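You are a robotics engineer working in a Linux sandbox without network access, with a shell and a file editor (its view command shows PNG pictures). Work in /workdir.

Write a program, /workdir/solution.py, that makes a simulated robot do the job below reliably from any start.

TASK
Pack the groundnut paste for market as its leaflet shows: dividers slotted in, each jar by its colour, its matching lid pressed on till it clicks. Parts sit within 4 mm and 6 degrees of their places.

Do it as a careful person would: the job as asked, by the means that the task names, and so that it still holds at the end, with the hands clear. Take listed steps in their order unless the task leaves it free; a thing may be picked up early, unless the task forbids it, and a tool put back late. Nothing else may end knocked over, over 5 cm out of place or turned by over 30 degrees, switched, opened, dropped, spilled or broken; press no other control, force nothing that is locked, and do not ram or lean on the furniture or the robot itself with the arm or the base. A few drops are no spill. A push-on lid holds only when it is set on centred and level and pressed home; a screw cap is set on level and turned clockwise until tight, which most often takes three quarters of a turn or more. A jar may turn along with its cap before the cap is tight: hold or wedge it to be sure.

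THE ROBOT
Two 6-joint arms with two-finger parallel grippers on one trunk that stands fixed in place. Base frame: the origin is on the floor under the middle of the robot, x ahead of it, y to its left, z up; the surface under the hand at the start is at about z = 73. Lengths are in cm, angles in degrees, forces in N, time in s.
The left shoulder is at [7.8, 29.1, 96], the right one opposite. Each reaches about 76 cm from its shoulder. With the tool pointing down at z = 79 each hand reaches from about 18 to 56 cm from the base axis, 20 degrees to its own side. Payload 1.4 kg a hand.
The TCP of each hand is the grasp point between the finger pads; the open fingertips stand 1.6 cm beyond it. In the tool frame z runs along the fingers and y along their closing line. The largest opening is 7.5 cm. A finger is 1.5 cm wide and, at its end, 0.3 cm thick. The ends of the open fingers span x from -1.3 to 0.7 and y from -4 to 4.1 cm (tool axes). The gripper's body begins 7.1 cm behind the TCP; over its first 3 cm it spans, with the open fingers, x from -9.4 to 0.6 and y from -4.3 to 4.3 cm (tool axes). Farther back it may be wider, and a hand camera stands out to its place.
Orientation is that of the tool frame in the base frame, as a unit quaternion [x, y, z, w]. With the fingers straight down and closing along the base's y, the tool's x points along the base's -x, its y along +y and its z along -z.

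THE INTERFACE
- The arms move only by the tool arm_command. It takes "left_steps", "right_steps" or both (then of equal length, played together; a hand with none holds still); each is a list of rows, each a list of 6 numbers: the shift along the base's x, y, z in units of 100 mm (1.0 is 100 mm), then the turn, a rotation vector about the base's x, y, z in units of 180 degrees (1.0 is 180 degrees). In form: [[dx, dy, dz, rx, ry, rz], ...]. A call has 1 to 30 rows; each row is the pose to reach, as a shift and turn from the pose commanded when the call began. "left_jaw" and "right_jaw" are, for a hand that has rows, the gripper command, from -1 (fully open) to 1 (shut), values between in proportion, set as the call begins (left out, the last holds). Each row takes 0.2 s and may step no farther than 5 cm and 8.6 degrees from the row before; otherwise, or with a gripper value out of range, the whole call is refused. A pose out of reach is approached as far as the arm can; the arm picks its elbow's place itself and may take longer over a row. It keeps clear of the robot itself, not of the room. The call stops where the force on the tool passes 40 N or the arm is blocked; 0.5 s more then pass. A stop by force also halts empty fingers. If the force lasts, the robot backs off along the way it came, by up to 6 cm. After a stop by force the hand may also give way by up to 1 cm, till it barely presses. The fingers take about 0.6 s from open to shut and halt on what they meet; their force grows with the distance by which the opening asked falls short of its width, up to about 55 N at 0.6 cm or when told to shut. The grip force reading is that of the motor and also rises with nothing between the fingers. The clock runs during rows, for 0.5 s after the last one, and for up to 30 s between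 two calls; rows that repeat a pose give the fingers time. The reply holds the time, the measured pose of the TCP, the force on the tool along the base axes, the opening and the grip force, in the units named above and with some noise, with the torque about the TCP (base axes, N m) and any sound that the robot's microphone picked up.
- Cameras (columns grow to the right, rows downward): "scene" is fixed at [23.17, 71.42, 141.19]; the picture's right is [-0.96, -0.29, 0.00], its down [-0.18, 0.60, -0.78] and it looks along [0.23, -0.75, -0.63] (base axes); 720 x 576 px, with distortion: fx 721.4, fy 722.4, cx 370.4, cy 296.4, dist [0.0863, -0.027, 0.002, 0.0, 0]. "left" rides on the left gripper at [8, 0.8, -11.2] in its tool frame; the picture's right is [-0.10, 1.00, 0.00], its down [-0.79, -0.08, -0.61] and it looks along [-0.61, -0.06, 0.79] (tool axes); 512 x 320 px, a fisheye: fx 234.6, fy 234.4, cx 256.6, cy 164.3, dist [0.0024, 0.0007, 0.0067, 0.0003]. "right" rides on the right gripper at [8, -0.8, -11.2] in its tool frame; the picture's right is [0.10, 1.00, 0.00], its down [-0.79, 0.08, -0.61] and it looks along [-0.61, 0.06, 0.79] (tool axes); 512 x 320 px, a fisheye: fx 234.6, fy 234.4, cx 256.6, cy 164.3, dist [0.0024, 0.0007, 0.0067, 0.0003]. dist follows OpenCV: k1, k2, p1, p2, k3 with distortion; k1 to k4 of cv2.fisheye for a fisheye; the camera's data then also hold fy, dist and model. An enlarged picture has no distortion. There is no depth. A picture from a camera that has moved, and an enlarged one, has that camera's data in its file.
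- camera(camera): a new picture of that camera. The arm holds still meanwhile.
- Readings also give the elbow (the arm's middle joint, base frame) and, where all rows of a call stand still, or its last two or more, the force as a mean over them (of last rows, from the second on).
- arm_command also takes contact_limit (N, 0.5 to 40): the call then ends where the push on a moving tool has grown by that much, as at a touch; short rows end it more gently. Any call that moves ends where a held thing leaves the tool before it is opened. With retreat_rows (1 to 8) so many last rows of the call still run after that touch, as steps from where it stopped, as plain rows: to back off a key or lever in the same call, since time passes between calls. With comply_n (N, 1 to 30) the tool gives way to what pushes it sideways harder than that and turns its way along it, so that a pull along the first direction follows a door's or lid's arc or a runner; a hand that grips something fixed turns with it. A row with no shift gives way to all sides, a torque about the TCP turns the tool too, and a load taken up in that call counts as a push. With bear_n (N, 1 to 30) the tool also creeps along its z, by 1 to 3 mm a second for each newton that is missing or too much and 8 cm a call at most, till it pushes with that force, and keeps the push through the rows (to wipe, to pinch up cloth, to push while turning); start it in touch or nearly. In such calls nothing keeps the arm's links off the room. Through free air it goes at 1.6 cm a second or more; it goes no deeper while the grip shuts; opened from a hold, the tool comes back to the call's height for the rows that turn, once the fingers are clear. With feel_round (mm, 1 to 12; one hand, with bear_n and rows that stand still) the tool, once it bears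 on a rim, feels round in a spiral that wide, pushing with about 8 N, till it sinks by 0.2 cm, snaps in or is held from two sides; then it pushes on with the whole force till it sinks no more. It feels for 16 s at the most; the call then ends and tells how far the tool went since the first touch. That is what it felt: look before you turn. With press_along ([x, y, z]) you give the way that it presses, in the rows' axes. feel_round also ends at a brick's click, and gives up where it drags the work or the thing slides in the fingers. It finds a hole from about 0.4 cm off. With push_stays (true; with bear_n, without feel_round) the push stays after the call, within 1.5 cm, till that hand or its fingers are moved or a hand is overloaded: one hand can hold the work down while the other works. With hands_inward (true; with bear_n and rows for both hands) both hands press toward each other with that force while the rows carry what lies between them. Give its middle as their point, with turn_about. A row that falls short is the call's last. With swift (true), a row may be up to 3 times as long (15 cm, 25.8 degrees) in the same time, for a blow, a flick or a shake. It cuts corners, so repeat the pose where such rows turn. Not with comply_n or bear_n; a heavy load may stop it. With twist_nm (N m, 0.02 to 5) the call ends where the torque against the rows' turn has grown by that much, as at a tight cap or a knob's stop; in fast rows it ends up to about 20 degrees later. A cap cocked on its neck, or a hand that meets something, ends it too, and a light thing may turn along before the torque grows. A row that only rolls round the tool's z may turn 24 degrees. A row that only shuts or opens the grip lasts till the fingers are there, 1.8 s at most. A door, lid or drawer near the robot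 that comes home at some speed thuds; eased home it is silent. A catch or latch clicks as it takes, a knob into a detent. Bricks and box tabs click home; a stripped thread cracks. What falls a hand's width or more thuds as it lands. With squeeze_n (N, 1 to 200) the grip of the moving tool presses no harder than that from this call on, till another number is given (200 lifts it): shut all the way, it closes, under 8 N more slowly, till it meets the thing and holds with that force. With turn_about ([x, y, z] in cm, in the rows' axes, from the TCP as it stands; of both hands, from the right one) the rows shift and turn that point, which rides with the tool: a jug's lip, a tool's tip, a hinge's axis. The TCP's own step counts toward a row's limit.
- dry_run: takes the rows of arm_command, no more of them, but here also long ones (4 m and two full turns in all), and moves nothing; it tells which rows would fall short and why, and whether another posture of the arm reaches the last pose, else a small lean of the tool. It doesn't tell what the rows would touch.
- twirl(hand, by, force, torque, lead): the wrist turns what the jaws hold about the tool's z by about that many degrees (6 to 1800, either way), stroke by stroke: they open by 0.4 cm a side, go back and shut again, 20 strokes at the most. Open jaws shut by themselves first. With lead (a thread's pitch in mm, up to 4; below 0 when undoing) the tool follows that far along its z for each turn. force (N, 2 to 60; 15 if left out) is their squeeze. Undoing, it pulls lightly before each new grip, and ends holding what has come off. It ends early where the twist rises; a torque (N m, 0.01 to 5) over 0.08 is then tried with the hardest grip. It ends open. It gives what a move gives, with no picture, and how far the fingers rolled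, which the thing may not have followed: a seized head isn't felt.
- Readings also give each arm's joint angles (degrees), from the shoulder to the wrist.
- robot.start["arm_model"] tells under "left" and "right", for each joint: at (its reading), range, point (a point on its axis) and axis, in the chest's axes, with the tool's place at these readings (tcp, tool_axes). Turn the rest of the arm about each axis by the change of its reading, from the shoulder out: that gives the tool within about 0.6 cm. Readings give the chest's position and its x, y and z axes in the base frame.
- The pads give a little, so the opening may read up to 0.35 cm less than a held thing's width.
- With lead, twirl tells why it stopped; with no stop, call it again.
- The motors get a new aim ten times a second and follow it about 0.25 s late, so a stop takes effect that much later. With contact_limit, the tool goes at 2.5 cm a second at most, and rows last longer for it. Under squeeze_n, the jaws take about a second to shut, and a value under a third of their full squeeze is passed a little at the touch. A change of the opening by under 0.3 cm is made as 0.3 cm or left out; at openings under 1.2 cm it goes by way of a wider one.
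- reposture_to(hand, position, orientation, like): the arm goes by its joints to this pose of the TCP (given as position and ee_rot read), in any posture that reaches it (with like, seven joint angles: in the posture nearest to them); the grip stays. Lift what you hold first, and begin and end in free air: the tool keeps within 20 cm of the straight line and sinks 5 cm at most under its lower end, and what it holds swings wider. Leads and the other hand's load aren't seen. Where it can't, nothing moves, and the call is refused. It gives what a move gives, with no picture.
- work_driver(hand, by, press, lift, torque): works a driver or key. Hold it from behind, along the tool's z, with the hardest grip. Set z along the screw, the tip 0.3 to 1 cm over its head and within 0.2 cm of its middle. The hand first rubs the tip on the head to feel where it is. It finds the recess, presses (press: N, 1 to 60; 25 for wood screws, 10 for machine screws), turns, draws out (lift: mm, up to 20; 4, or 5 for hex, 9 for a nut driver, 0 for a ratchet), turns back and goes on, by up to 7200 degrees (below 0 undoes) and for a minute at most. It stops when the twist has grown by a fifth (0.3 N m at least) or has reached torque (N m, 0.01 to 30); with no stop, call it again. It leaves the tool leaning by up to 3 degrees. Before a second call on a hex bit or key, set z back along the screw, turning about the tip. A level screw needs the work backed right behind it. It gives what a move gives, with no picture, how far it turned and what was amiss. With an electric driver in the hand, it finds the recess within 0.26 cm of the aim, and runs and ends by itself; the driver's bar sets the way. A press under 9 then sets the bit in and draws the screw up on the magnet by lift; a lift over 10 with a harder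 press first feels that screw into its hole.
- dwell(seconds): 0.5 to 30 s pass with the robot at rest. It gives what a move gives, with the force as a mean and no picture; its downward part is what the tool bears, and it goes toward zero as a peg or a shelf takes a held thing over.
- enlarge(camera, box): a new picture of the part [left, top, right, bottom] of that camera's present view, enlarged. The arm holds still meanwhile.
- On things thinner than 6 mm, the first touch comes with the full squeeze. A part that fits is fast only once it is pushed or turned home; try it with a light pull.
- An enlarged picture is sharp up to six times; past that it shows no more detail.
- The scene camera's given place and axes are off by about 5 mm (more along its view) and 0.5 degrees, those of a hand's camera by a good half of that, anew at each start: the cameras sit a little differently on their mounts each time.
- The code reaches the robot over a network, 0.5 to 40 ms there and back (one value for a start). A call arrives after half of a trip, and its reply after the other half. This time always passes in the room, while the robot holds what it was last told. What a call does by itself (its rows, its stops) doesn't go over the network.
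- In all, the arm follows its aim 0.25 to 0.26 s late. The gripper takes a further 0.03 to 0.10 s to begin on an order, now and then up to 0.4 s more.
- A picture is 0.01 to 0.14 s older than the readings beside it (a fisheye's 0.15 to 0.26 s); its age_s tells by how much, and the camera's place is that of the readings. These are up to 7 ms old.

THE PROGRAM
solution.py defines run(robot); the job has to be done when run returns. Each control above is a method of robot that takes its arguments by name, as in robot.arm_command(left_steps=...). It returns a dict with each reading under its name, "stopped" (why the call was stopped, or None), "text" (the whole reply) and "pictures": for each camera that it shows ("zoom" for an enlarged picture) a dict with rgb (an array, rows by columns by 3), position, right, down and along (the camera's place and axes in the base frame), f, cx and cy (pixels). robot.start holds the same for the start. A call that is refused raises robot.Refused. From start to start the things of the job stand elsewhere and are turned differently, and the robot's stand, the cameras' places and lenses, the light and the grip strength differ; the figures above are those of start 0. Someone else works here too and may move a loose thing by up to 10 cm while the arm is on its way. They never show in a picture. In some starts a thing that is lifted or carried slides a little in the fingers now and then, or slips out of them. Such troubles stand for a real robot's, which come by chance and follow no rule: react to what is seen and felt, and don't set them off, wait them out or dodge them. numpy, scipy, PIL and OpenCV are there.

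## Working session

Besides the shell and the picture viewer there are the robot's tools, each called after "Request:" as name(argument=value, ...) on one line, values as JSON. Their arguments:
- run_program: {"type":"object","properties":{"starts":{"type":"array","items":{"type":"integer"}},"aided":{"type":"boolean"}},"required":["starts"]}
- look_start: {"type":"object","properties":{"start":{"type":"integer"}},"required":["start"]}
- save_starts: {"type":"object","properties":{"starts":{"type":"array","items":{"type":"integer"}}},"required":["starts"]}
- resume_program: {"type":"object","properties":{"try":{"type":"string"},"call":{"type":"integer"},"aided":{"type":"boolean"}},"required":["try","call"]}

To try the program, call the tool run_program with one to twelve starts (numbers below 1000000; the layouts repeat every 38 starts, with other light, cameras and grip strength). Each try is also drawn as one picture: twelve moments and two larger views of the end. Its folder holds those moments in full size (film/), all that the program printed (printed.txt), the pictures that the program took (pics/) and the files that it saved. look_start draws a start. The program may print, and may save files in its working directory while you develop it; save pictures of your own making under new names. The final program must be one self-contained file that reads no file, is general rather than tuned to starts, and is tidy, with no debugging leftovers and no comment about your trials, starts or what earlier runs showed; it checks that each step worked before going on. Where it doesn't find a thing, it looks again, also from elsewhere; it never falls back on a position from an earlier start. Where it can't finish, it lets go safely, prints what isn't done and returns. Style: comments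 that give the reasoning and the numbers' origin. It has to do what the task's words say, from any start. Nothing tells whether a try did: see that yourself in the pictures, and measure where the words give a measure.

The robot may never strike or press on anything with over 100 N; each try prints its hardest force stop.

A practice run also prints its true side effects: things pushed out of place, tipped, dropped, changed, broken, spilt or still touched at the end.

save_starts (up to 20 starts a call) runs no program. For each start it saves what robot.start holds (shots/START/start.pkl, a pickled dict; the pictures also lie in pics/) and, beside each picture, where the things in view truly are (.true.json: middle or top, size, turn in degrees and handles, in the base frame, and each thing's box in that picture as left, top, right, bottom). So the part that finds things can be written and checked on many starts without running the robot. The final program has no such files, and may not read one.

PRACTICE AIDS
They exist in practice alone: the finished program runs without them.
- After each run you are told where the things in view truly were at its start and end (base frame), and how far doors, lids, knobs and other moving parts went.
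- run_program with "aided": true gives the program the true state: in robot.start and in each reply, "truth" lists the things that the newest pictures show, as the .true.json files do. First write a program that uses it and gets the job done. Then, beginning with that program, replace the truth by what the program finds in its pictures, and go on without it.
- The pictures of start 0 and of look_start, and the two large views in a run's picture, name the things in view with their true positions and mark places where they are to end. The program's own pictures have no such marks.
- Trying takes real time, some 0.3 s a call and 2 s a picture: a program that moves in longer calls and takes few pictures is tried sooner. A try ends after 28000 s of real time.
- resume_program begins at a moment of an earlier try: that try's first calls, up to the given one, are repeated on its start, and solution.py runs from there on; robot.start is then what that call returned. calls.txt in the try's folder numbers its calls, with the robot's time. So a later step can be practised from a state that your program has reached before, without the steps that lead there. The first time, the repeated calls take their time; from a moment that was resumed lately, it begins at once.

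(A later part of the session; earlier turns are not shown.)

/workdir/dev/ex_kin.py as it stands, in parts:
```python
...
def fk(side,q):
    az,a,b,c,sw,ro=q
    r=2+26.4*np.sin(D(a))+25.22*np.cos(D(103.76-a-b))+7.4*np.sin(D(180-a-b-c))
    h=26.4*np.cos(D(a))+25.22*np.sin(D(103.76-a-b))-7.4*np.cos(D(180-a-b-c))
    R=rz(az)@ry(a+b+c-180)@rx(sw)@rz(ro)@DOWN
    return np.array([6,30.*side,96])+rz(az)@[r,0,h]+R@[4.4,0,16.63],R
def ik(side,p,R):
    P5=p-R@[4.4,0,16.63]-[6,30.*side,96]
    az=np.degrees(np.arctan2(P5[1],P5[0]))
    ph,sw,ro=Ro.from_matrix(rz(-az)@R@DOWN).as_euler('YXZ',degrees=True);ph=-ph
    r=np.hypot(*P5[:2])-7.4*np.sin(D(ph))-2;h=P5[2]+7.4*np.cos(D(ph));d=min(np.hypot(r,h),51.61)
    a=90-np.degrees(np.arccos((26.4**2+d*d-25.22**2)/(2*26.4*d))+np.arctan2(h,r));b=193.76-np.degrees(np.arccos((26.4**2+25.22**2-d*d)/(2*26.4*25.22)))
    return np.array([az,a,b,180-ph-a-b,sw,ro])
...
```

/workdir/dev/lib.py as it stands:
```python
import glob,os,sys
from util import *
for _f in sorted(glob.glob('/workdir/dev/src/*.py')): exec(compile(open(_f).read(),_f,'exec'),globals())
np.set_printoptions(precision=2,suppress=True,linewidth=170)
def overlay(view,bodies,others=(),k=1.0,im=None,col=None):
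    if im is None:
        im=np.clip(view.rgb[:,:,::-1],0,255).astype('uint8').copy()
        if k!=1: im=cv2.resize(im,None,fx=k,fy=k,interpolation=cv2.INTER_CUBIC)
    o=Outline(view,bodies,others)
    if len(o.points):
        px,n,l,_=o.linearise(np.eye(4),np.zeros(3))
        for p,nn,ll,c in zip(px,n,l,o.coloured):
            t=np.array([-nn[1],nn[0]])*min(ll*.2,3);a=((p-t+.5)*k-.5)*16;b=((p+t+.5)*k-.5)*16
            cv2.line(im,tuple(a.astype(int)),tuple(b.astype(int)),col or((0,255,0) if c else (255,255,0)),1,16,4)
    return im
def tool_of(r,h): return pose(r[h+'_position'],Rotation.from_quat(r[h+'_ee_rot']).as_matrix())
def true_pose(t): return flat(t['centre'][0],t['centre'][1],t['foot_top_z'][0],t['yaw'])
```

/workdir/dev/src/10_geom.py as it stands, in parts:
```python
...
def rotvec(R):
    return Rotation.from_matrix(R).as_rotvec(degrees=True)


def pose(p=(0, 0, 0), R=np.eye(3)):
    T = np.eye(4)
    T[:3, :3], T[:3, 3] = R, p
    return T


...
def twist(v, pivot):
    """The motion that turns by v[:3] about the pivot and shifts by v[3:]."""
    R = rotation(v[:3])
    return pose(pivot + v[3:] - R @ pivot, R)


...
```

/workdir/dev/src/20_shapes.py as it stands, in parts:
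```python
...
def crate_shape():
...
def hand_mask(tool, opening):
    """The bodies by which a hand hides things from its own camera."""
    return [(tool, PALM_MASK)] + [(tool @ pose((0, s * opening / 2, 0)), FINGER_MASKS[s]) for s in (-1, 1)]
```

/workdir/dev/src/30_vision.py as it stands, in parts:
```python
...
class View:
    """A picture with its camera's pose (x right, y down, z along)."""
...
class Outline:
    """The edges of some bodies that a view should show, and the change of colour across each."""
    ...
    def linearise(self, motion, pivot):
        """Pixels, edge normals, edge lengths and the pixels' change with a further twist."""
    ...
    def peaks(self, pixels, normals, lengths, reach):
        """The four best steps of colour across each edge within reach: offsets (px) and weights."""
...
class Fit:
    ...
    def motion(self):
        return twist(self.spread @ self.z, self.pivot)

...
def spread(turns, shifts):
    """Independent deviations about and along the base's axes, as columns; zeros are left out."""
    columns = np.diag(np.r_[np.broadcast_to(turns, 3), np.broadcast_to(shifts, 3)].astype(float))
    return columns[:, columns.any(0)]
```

View /workdir/dev/v/a.png

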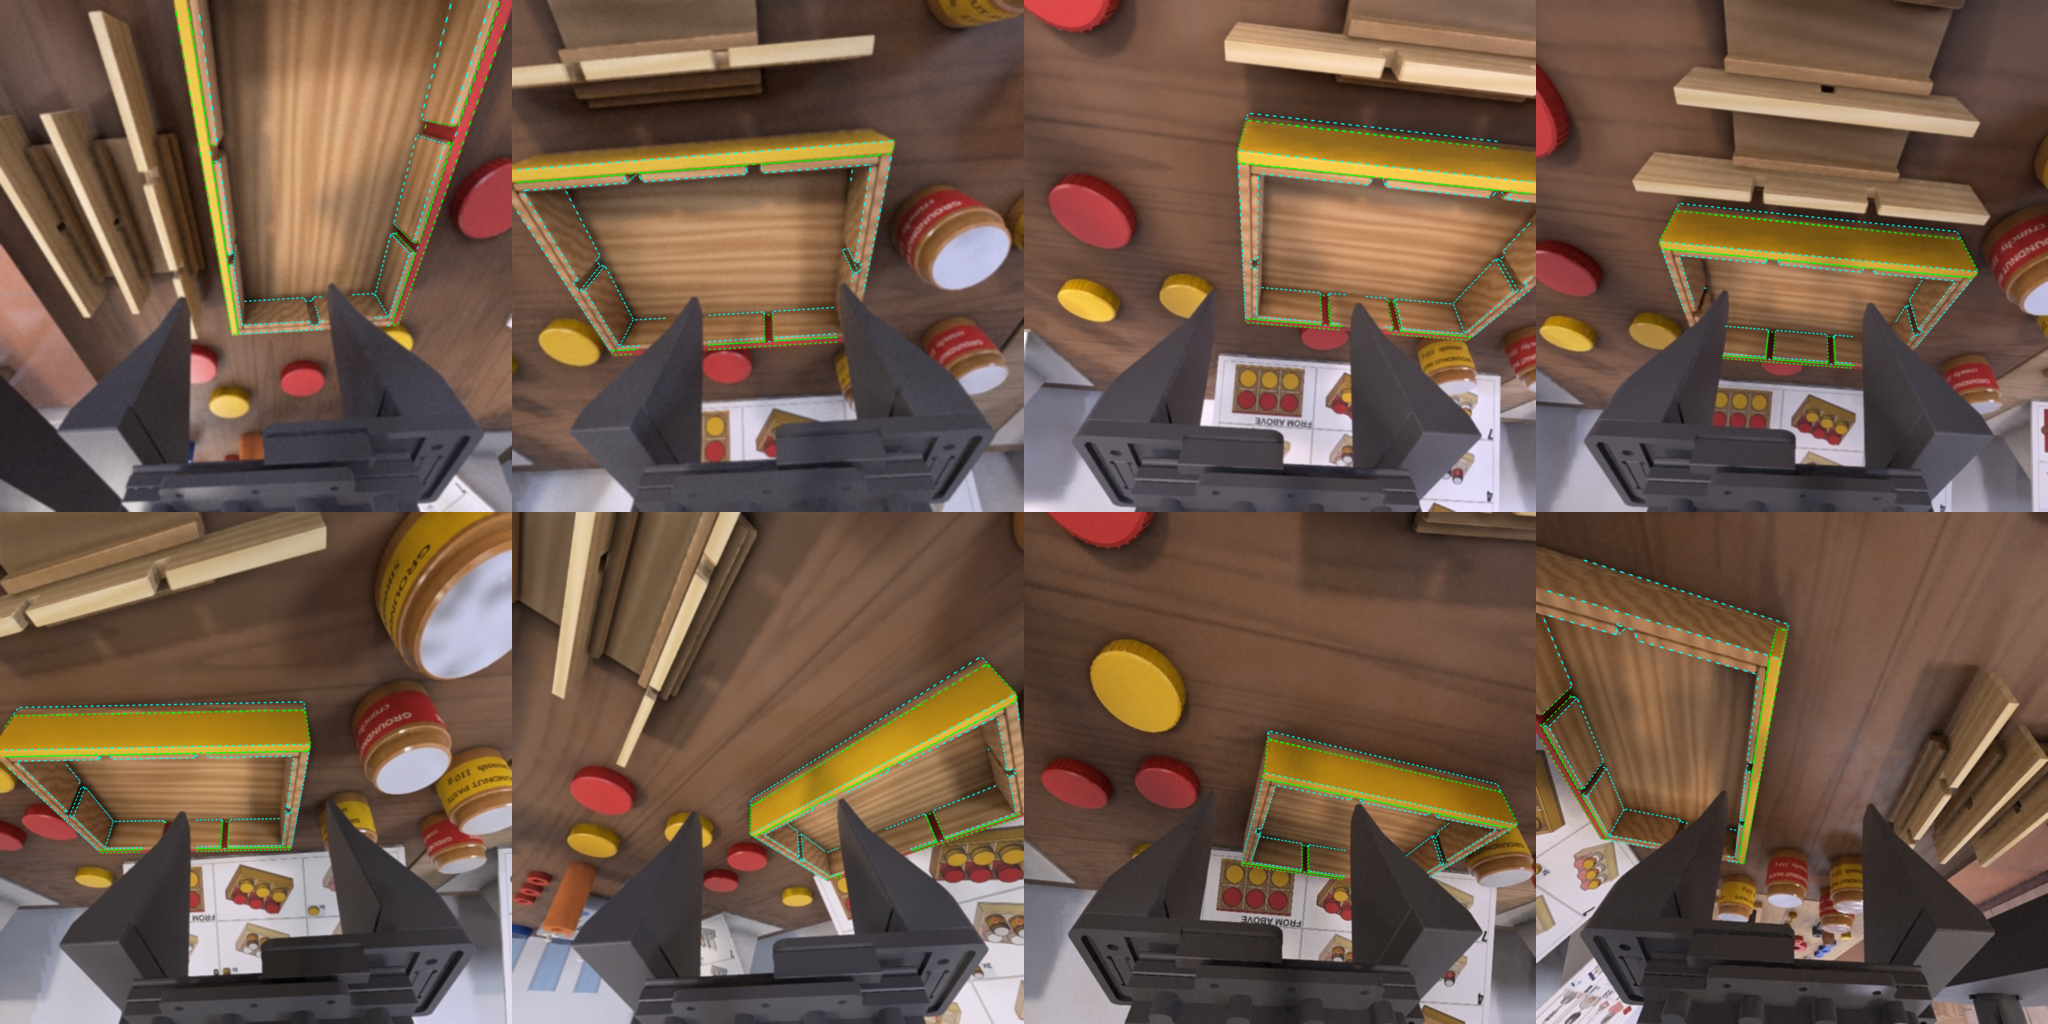

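```bash
cd /workdir/dev; cat > t2.py <<'E'
from lib import *
from scipy.optimize import least_squares
import importlib
ns={};exec(open('ex_base.py').read()+open('ex_kin.py').read(),ns);fk,ik=ns['fk'],ns['ik']
out=pickle.load(open('fits.pkl','rb'))
for s in(34,28):
  for h in('left','right'):
    side=1 if h=='left' else -1
    O=[o for o in out if o[0]==s and o[1]==h]
    Q=[ik(side,o[4][:3,3],o[4][:3,:3]) for o in O]
    def res(x,mode):
        r=[]
        for o,q in zip(O,Q):
            dq=x[:6].copy()
            if mode>=2:
                e1=sin(q[1]);e2=cos(103.76-q[1]-q[2]);e3=sin(180-q[1]-q[2]-q[3])
                dq[1]+=x[16]*(e1+e2*.6);dq[2]+=x[17]*e2;dq[3]+=x[18]*e3;dq[4]+=x[19]*sin(q[4])
            T=pose(*fk(side,q+dq))
            if mode>=1: T=twist(np.r_[0,0,x[12:16]],o[7][:3,3])@T@twist(x[6:12],np.array([8,0,-11.]))
            r.append(np.r_[rotvec(o[5][:3,:3]@T[:3,:3].T)/.3,(o[5][:3,3]-T[:3,3])/.1])
        return np.r_[np.ravel(r),x/np.r_[[3]*6,[.3]*3,[.3]*3,.4,.05,.05,.05,[2]*4]]
    for mode in(0,1,2):
        r=least_squares(res,np.zeros(20),args=(mode,));R=r.fun[:-20].reshape(-1,6)*[.3,.3,.3,.1,.1,.1]
        print(s,h,mode,'res',R[0::2].std(0),R[1::2].std(0),'dq',r.x[:6],*( [r.x[6:12],r.x[16:]] if mode else []))
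    # settle: change of the error between the two pictures
    d=[np.r_[rotvec((b[5]@inv(b[4]))[:3,:3]@(a[5]@inv(a[4]))[:3,:3].T),(b[5]-b[4])[:3,3]-(a[5]-a[4])[:3,3]] for a,b in zip(O[::2],O[1::2])]
    print('   change over a settle',np.std(d,0))
E
python3 t2.py
cat > t3.py <<'E'
import lib
from lib import *
out=pickle.load(open('fits.pkl','rb'));V=[]
for s in (34,28):
  log,fl,st=pickle.load(open(glob.glob(f'../runs/*start{s}/log.pkl')[0],'rb'))
  O=[o for o in out if o[0]==s]
  for (h,k,r),o in list(zip(log,O))[1::4]: V.append((View(r['pictures']['zoom']),o))
def cost():
    S=lib.crate_shape();tot=0;n=0
    for v,o in V:
        C=o[4]@inv(o[5])@o[7];m=hand_mask(o[4],7.5)
        f=Fit([v],[(C,S)],m,C[:3,3],spread(1,.3),search=False)
        ol=Outline(v,[(f.motion@C,S)],m);px,nn,l,_=ol.linearise(np.eye(4),np.zeros(3));d,w=ol.peaks(px,nn,l,4)
        tot+=(w*np.exp(-.5*(d/.6)**2)).max(1).sum();n+=len(d)
    return tot/n
for name,ds in [('FLOOR',(-.4,-.2,-.1,.1)),('RIM',(-.1,.1)),('LINER',(-.05,.05,.1)),('SLOT',(-.1,-.05,.05,.1)),('CROSS_X',(-.1,-.05,.05)),('WALL',(-.05,.05)),('CRATE_Y',(-.05,.05))]:
    b=getattr(lib,name);R={}
    for d in sorted((0,)+ds): setattr(lib,name,b+d);R[round(b+d,2)]=round(cost(),4)
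    setattr(lib,name,max(R,key=R.get));print(name,{k:float(v) for k,v in R.items()})
E
python3 t3.py
```

```text
34 left 0 res [0.24 0.26 0.25 0.11 0.15 0.07] [0.26 0.27 0.23 0.09 0.1  0.09] dq [-0.45 -0.3   0.8  -0.74  1.55  3.24]
34 left 1 res [0.24 0.25 0.25 0.09 0.11 0.07] [0.23 0.28 0.23 0.07 0.1  0.08] dq [-0.54 -0.46  0.72 -0.57  1.63  3.22] [ 0.06  0.12 -0.04 -0.11  0.03  0.15] [0. 0. 0. 0.]
34 left 2 res [0.23 0.23 0.22 0.09 0.11 0.07] [0.21 0.28 0.18 0.06 0.1  0.08] dq [-0.53 -0.97 -1.09 -0.42  1.56  3.09] [ 0.02 -0.18 -0.04 -0.12  0.04  0.39] [ 0.14  2.06  1.17 -1.3 ]
   change over a settle [0.15 0.22 0.19 0.09 0.11 0.06]
34 right 0 res [0.4  0.25 0.27 0.24 0.1  0.15] [0.35 0.25 0.22 0.25 0.1  0.15] dq [ 0.59 -1.09  2.4  -2.   -1.5   0.26]
34 right 1 res [0.3  0.25 0.26 0.08 0.07 0.14] [0.24 0.25 0.22 0.06 0.06 0.14] dq [ 0.74 -0.48  1.16 -1.51 -1.75  0.57] [-0.33  0.25  0.05  0.29 -0.26 -0.05] [0. 0. 0. 0.]
34 right 2 res [0.27 0.28 0.24 0.09 0.07 0.13] [0.2  0.23 0.2  0.06 0.07 0.13] dq [ 0.75 -1.55 -1.86 -1.37 -1.76  0.65] [-0.34  0.04  0.05  0.32 -0.26  0.25] [ 0.52  3.26  1.45 -0.96]
   change over a settle [0.14 0.2  0.16 0.1  0.09 0.05]
28 left 0 res [0.28 0.41 0.32 0.13 0.18 0.1 ] [0.24 0.35 0.28 0.12 0.14 0.1 ] dq [ 0.4  -0.86  1.99 -1.32 -0.73  1.21]
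28 left 1 res [0.28 0.34 0.33 0.13 0.16 0.1 ] [0.23 0.3  0.28 0.07 0.13 0.1 ] dq [ 0.26 -0.65  1.53 -1.28 -0.75  1.18] [-0.13  0.23 -0.04  0.01  0.15 -0.03] [0. 0. 0. 0.]
28 left 2 res [0.24 0.31 0.26 0.12 0.16 0.11] [0.19 0.32 0.21 0.07 0.14 0.09] dq [ 0.3  -1.46 -1.01 -1.18 -0.84  0.97] [-0.19 -0.21 -0.04 -0.    0.15  0.3 ] [ 0.23  2.99  1.54 -1.76]
   change over a settle [0.19 0.25 0.2  0.11 0.13 0.06]
28 right 0 res [0.2  0.25 0.27 0.12 0.16 0.1 ] [0.17 0.24 0.21 0.09 0.14 0.13] dq [ 0.27 -0.88  1.1  -1.16  0.48  4.03]
28 right 1 res [0.18 0.26 0.27 0.1  0.11 0.09] [0.16 0.25 0.21 0.06 0.06 0.12] dq [ 0.46 -0.78  0.95 -1.15  0.45  3.69] [ 0.08  0.06 -0.   -0.12 -0.16  0.  ] [0. 0. 0. 0.]
28 right 2 res [0.21 0.27 0.24 0.1  0.09 0.09] [0.2  0.26 0.18 0.07 0.06 0.09] dq [ 0.43 -1.53 -3.79 -1.03  0.45  3.82] [ 0.06 -0.24 -0.01 -0.1  -0.15  0.26] [ 0.32  5.01  1.49 -1.16]
   change over a settle [0.18 0.17 0.18 0.13 0.12 0.07]
FLOOR {0.6: 0.3855, 0.8: 0.4148, 0.9: 0.4181, 1.0: 0.4023, 1.1: 0.3802}
RIM {4.5: 0.4093, 4.6: 0.4181, 4.7: 0.4076}
LINER {0.4: 0.4026, 0.45: 0.4181, 0.5: 0.4244, 0.55: 0.4096}
SLOT {0.7: 0.4229, 0.75: 0.4243, 0.8: 0.4244, 0.85: 0.4222, 0.9: 0.4183}
CROSS_X {3.25: 0.4226, 3.3: 0.4289, 3.35: 0.4244, 3.4: 0.4143}
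WALL {0.55: 0.4162, 0.6: 0.4289, 0.65: 0.4178}
CRATE_Y {7.35: 0.4286, 7.4: 0.4289, 7.45: 0.4256}
```

```bash
cd /workdir; ls; ls dev dev/src; cat dev/src/00_head.py dev/src/10_geom.py dev/src/20_shapes.py
```

```text
__pycache__
dev
pics
runs
shots
solution.py
start0
dev:
cam0.py
e1.py
e2.py
e3.py
e4.py
e5.py
ex_base.py
ex_kin.py
fits.pkl
geo1.py
geo2.py
kin0.py
kin1.py
lib.py
ov.py
sh.py
src
t1.py
t2.py
t3.py
util.py
v

dev/src:
00_head.py
10_geom.py
20_shapes.py
30_vision.py
"""Pack a market crate of groundnut paste as its leaflet shows.

The order is the leaflet's: the long divider, the two short ones, the red jars
along the red wall, the yellow jars along the yellow wall, the red lids, the
yellow lids.

The slots leave 1 mm of play, while the hands truly lie up to 1 cm and 6 degrees
from their readings. So the scene camera only gives a rough map, and every grasp
and every setting down is steered by the hand's own camera, which sees the held
part and its place in one picture. Lengths are in cm and angles in degrees.
"""
import itertools

import cv2
import numpy as np
from scipy.spatial import ConvexHull
from scipy.spatial.transform import Rotation


# ---------------------------------------------------------------------------
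# Rigid poses, as 4 x 4 matrices
# ---------------------------------------------------------------------------

UP = np.array([0.0, 0.0, 1.0])
norm = np.linalg.norm


def sin(angle):
    return np.sin(np.radians(angle))


def cos(angle):
    return np.cos(np.radians(angle))


def wrap(angle):
    return (angle + 180.0) % 360.0 - 180.0


def bearing(v):
    return np.degrees(np.arctan2(v[1], v[0]))


def toward(angle):
    return np.array([cos(angle), sin(angle), 0.0])


def unit(v):
    return v / np.maximum(norm(v, axis=-1, keepdims=True), 1e-9)


def turn(axis, angle):
    """Rotation matrix about the x, y or z axis (0, 1 or 2)."""
    i, j = (axis + 1) % 3, (axis + 2) % 3
    R = np.eye(3)
    R[i, i] = R[j, j] = cos(angle)
    R[j, i] = sin(angle)
    R[i, j] = -R[j, i]
    return R


def rotation(vector):
    return Rotation.from_rotvec(vector, degrees=True).as_matrix()


def rotvec(R):
    return Rotation.from_matrix(R).as_rotvec(degrees=True)


def pose(p=(0, 0, 0), R=np.eye(3)):
    T = np.eye(4)
    T[:3, :3], T[:3, 3] = R, p
    return T


def flat(x, y, z, yaw=0.0):
    return pose((x, y, z), turn(2, yaw))


def inv(T):
    return pose(-T[:3, :3].T @ T[:3, 3], T[:3, :3].T)


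def apply(T, points):
    return np.asarray(points, float) @ T[:3, :3].T + T[:3, 3]


def shifted(T, shift):
    return pose(shift) @ T


def raised(T, height):
    return shifted(T, UP * height)


def yaw_of(T):
    return bearing(T[:3, 0])


def tilt_of(T):
    return np.degrees(np.arccos(np.clip(T[2, 2], -1, 1)))


def twist(v, pivot):
    """The motion that turns by v[:3] about the pivot and shifts by v[3:]."""
    R = rotation(v[:3])
    return pose(pivot + v[3:] - R @ pivot, R)


def between(A, B, t):
    R = rotation(t * rotvec(B[:3, :3] @ A[:3, :3].T)) @ A[:3, :3]
    return pose(A[:3, 3] + t * (B[:3, 3] - A[:3, 3]), R)


def gap(A, B):
    """Distance and angle between two poses."""
    return norm(B[:3, 3] - A[:3, 3]), norm(rotvec(B[:3, :3] @ A[:3, :3].T))


def righting(axis):
    """The smallest rotation that sets this axis upright."""
    about = np.cross(axis, UP)
    return rotation(unit(about) * np.degrees(np.arctan2(norm(about), axis[2])))


# ---------------------------------------------------------------------------
# Solids: each can be hit by rays and can list points along its edges
# ---------------------------------------------------------------------------

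EDGE_STEP = 0.45


class Block:
    """A convex solid with flat faces, whose edges are rounded by `bevel`."""

    def __init__(self, corners, stuff, bevel=0.0):
        self.corners = np.array(corners, float)
        self.stuff = self.top = stuff
        self.bevel = bevel
        self.planes = np.unique(ConvexHull(self.corners).equations.round(6), axis=0)
        on = abs(self.corners @ self.planes[:, :3].T + self.planes[:, 3]) < 1e-4
        rows = []
        for a, b in itertools.combinations(range(len(self.corners)), 2):
            faces = self.planes[on[a] & on[b], :3]
            if len(faces) == 2 and faces[0] @ faces[1] < 0.9:
                span = self.corners[b] - self.corners[a]
                n = max(1, round(norm(span) / EDGE_STEP))
                rows += [(self.corners[a] + span * (i + 0.5) / n, unit(span), *faces) for i in range(n)]
        self._edges = np.array(rows).transpose(1, 0, 2)

    def edges(self, eye):
        """Points, tangents and the normals of the two faces that meet there."""
        return self._edges

    def hit(self, eye, rays):
        """Distance along each ray to the solid (inf for a miss), and the normal there."""
        slope = rays @ self.planes[:, :3].T
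        slope[abs(slope) < 1e-9] = 1e-9
        t = -(self.planes[:, :3] @ eye + self.planes[:, 3]) / slope
        entries = np.where(slope < 0, t, -np.inf)
        enter, leave = entries.max(1), np.where(slope > 0, t, np.inf).min(1)
        return np.where((enter < leave) & (enter > 0), enter, np.inf), self.planes[entries.argmax(1), :3]

    def distance(self, points):
        return (points @ self.planes[:, :3].T + self.planes[:, 3]).max(1)


def box(xs, ys, zs, stuff, bevel=0.0):
    return Block(list(itertools.product(xs, ys, zs)), stuff, bevel)


class Drum:
    """An upright cylinder round the z axis."""

    def __init__(self, radius, zs, stuff, top=None, bevel=0.0):
        self.radius, self.zs, self.stuff, self.top, self.bevel = radius, zs, stuff, top or stuff, bevel
        self.corners = np.array(list(itertools.product((-radius, radius), (-radius, radius), zs)))

    def edges(self, eye):
        around = np.array([toward(a) for a in np.arange(0, 360, 9)])
        rows = [(self.radius * n + z * UP, np.cross(UP, n), n, sign * UP)
                for z, sign in zip(self.zs, (-1, 1)) for n in around]
        if norm(eye[:2]) > self.radius:
            half = np.degrees(np.arccos(self.radius / norm(eye[:2])))
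            count = round((self.zs[1] - self.zs[0]) / EDGE_STEP)
            for n in (toward(bearing(eye) + half), toward(bearing(eye) - half)):
                for i in range(count):
                    z = self.zs[0] + (self.zs[1] - self.zs[0]) * (i + 0.5) / count
                    rows.append((self.radius * n + z * UP, UP, n, n))
        return np.array(rows).transpose(1, 0, 2)

    def hit(self, eye, rays):
        a = np.maximum((rays[:, :2] ** 2).sum(1), 1e-12)
        b = rays[:, :2] @ eye[:2]
        square = b * b - a * (eye[:2] @ eye[:2] - self.radius ** 2)
        root = np.sqrt(np.maximum(square, 0))
        climb = np.where(abs(rays[:, 2]) < 1e-9, 1e-9, rays[:, 2])
        caps = (np.array(self.zs)[:, None] - eye[2]) / climb
        side, cap = (-b - root) / a, caps.min(0)
        enter, leave = np.maximum(side, cap), np.minimum((-b + root) / a, caps.max(0))
        normal = np.where((cap > side)[:, None], -np.sign(climb)[:, None] * UP,
                          unit((eye + rays * side[:, None]) * [1, 1, 0]))
        return np.where((square > 0) & (enter < leave) & (enter > 0), enter, np.inf), normal

    def distance(self, points):
        return np.maximum(norm(points[:, :2], axis=1) - self.radius,
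                          np.maximum(self.zs[0] - points[:, 2], points[:, 2] - self.zs[1]))


# ---------------------------------------------------------------------------
# The things of the job. Their sizes were measured in enlarged pictures.
# ---------------------------------------------------------------------------

TABLE = 73.0
# The crate: x runs along it, y toward its red wall, z up from the table.
CRATE_X, CRATE_Y, RIM = 10.7, 7.4, 4.6
WALL, LINER, FLOOR, SLOT = 0.6, 0.45, 1.0, 0.8
CROSS_X = 3.35          # the short dividers' slots lie this far from the middle
CELL_X, CELL_Y = 6.65, 3.33
# Dividers: x runs along them, z up from their lower edge.
LONG, SHORT, BOARD, BOARD_H = 20.0, 13.4, 0.6, 3.6
RACK_PITCH, RACK_FLOOR = 4.2, 0.8
JAR_R, JAR_H, NECK_R, SHOULDER = 2.7, 6.2, 2.35, 4.9
LID_R, LID_H = 2.75, 1.6

# Each stuff's colour as log(R/G) and log(G/B): these hardly change with the
# light, and only the difference between two stuffs is ever used.
STUFFS = {
    "table": (0.28, 0.10), "wood": (0.30, 0.35), "pale": (0.20, 0.30), "red": (1.15, -0.15),
    "yellow": (0.25, 1.45), "paste": (0.48, 0.75), "foil": (0.0, -0.15), "dark": (0.0, -0.15),
    "hidden": (0.0, 0.0),
}
STUFF_ID = {name: i for i, name in enumerate(STUFFS)}
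CHROMA = np.array(list(STUFFS.values()))


def crate_shape():
    x, y, zs = CRATE_X - WALL, CRATE_Y - WALL, (FLOOR, RIM)
    parts = [box((-CRATE_X, CRATE_X), (-CRATE_Y, CRATE_Y), (0, FLOOR), "wood", 0.05)]
    for s, paint in ((1, "red"), (-1, "yellow")):
        parts.append(box((-CRATE_X, CRATE_X), (s * y, s * CRATE_Y), zs, paint, 0.05))
        parts.append(box((s * x, s * CRATE_X), (-y, y), zs, "wood", 0.05))
        for xs in ((-x, -CROSS_X - SLOT / 2), (-CROSS_X + SLOT / 2, CROSS_X - SLOT / 2), (CROSS_X + SLOT / 2, x)):
            parts.append(box(xs, (s * (y - LINER), s * y), zs, "wood", 0.1))
        for ys in ((LINER - y, -SLOT / 2), (SLOT / 2, y - LINER)):
            parts.append(box((s * (x - LINER), s * x), ys, zs, "wood", 0.1))
    return parts


def divider_shape(length):
    """The long one is notched twice from above, a short one once from below."""
    ys, half, end = (-BOARD / 2, BOARD / 2), BOARD_H / 2, length / 2
    notches, whole, cut = ((-CROSS_X, CROSS_X), (0, half), (half, BOARD_H)) if length == LONG else \
        ((0,), (half, BOARD_H), (0, half))
    stops = [-end] + [x + s * SLOT / 2 for x in notches for s in (-1, 1)] + [end]
    return [box((-end, end), ys, whole, "pale")] + [box(xs, ys, cut, "pale") for xs in zip(stops[::2], stops[1::2])]


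def jar_shape(colour):
    return [Drum(JAR_R, (0, 1.0), "paste", bevel=0.1), Drum(JAR_R, (1.0, 4.1), colour),
            Drum(JAR_R, (4.1, SHOULDER), "paste", bevel=0.2), Drum(NECK_R, (SHOULDER, JAR_H - 0.01), "paste", bevel=0.05),
            Drum(2.2, (JAR_H - 0.1, JAR_H), "paste", "foil")]


def lid_shape(colour):
    return [Drum(LID_R, (0, LID_H), colour, bevel=0.1)]


CRATE = crate_shape()


def finger_shape(side, stuff, grow=0.0):
    """A finger in tool axes with its pad on the plane y = 0, as a tip and a root.

    Each level gives z, the far end of the finger along x, and its thickness.
    """
    levels = [(1.55, -0.4, 0.25), (-1.3, -3.1, 0.8), (-5.3, -8.0, 2.4), (-6.4, -9.2, 2.4)]
    rings = [[(x, side * y, z + (grow if z > 0 else 0)) for x in (0.65 + grow, back - grow) for y in (-grow, thick + grow)]
             for z, back, thick in levels]
    return [Block(rings[0] + rings[1], stuff), Block(rings[1] + rings[2] + rings[3], stuff)]


FINGERS = {side: finger_shape(side, "dark") for side in (-1, 1)}
FINGER_MASKS = {side: finger_shape(side, "hidden", 0.15) for side in (-1, 1)}
PALM_MASK = [box((-9.4, 0.9), (-6.4, 6.4), (-25, -6.0), "hidden")]


def hand_mask(tool, opening):
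    """The bodies by which a hand hides things from its own camera."""
    return [(tool, PALM_MASK)] + [(tool @ pose((0, s * opening / 2, 0)), FINGER_MASKS[s]) for s in (-1, 1)]
```

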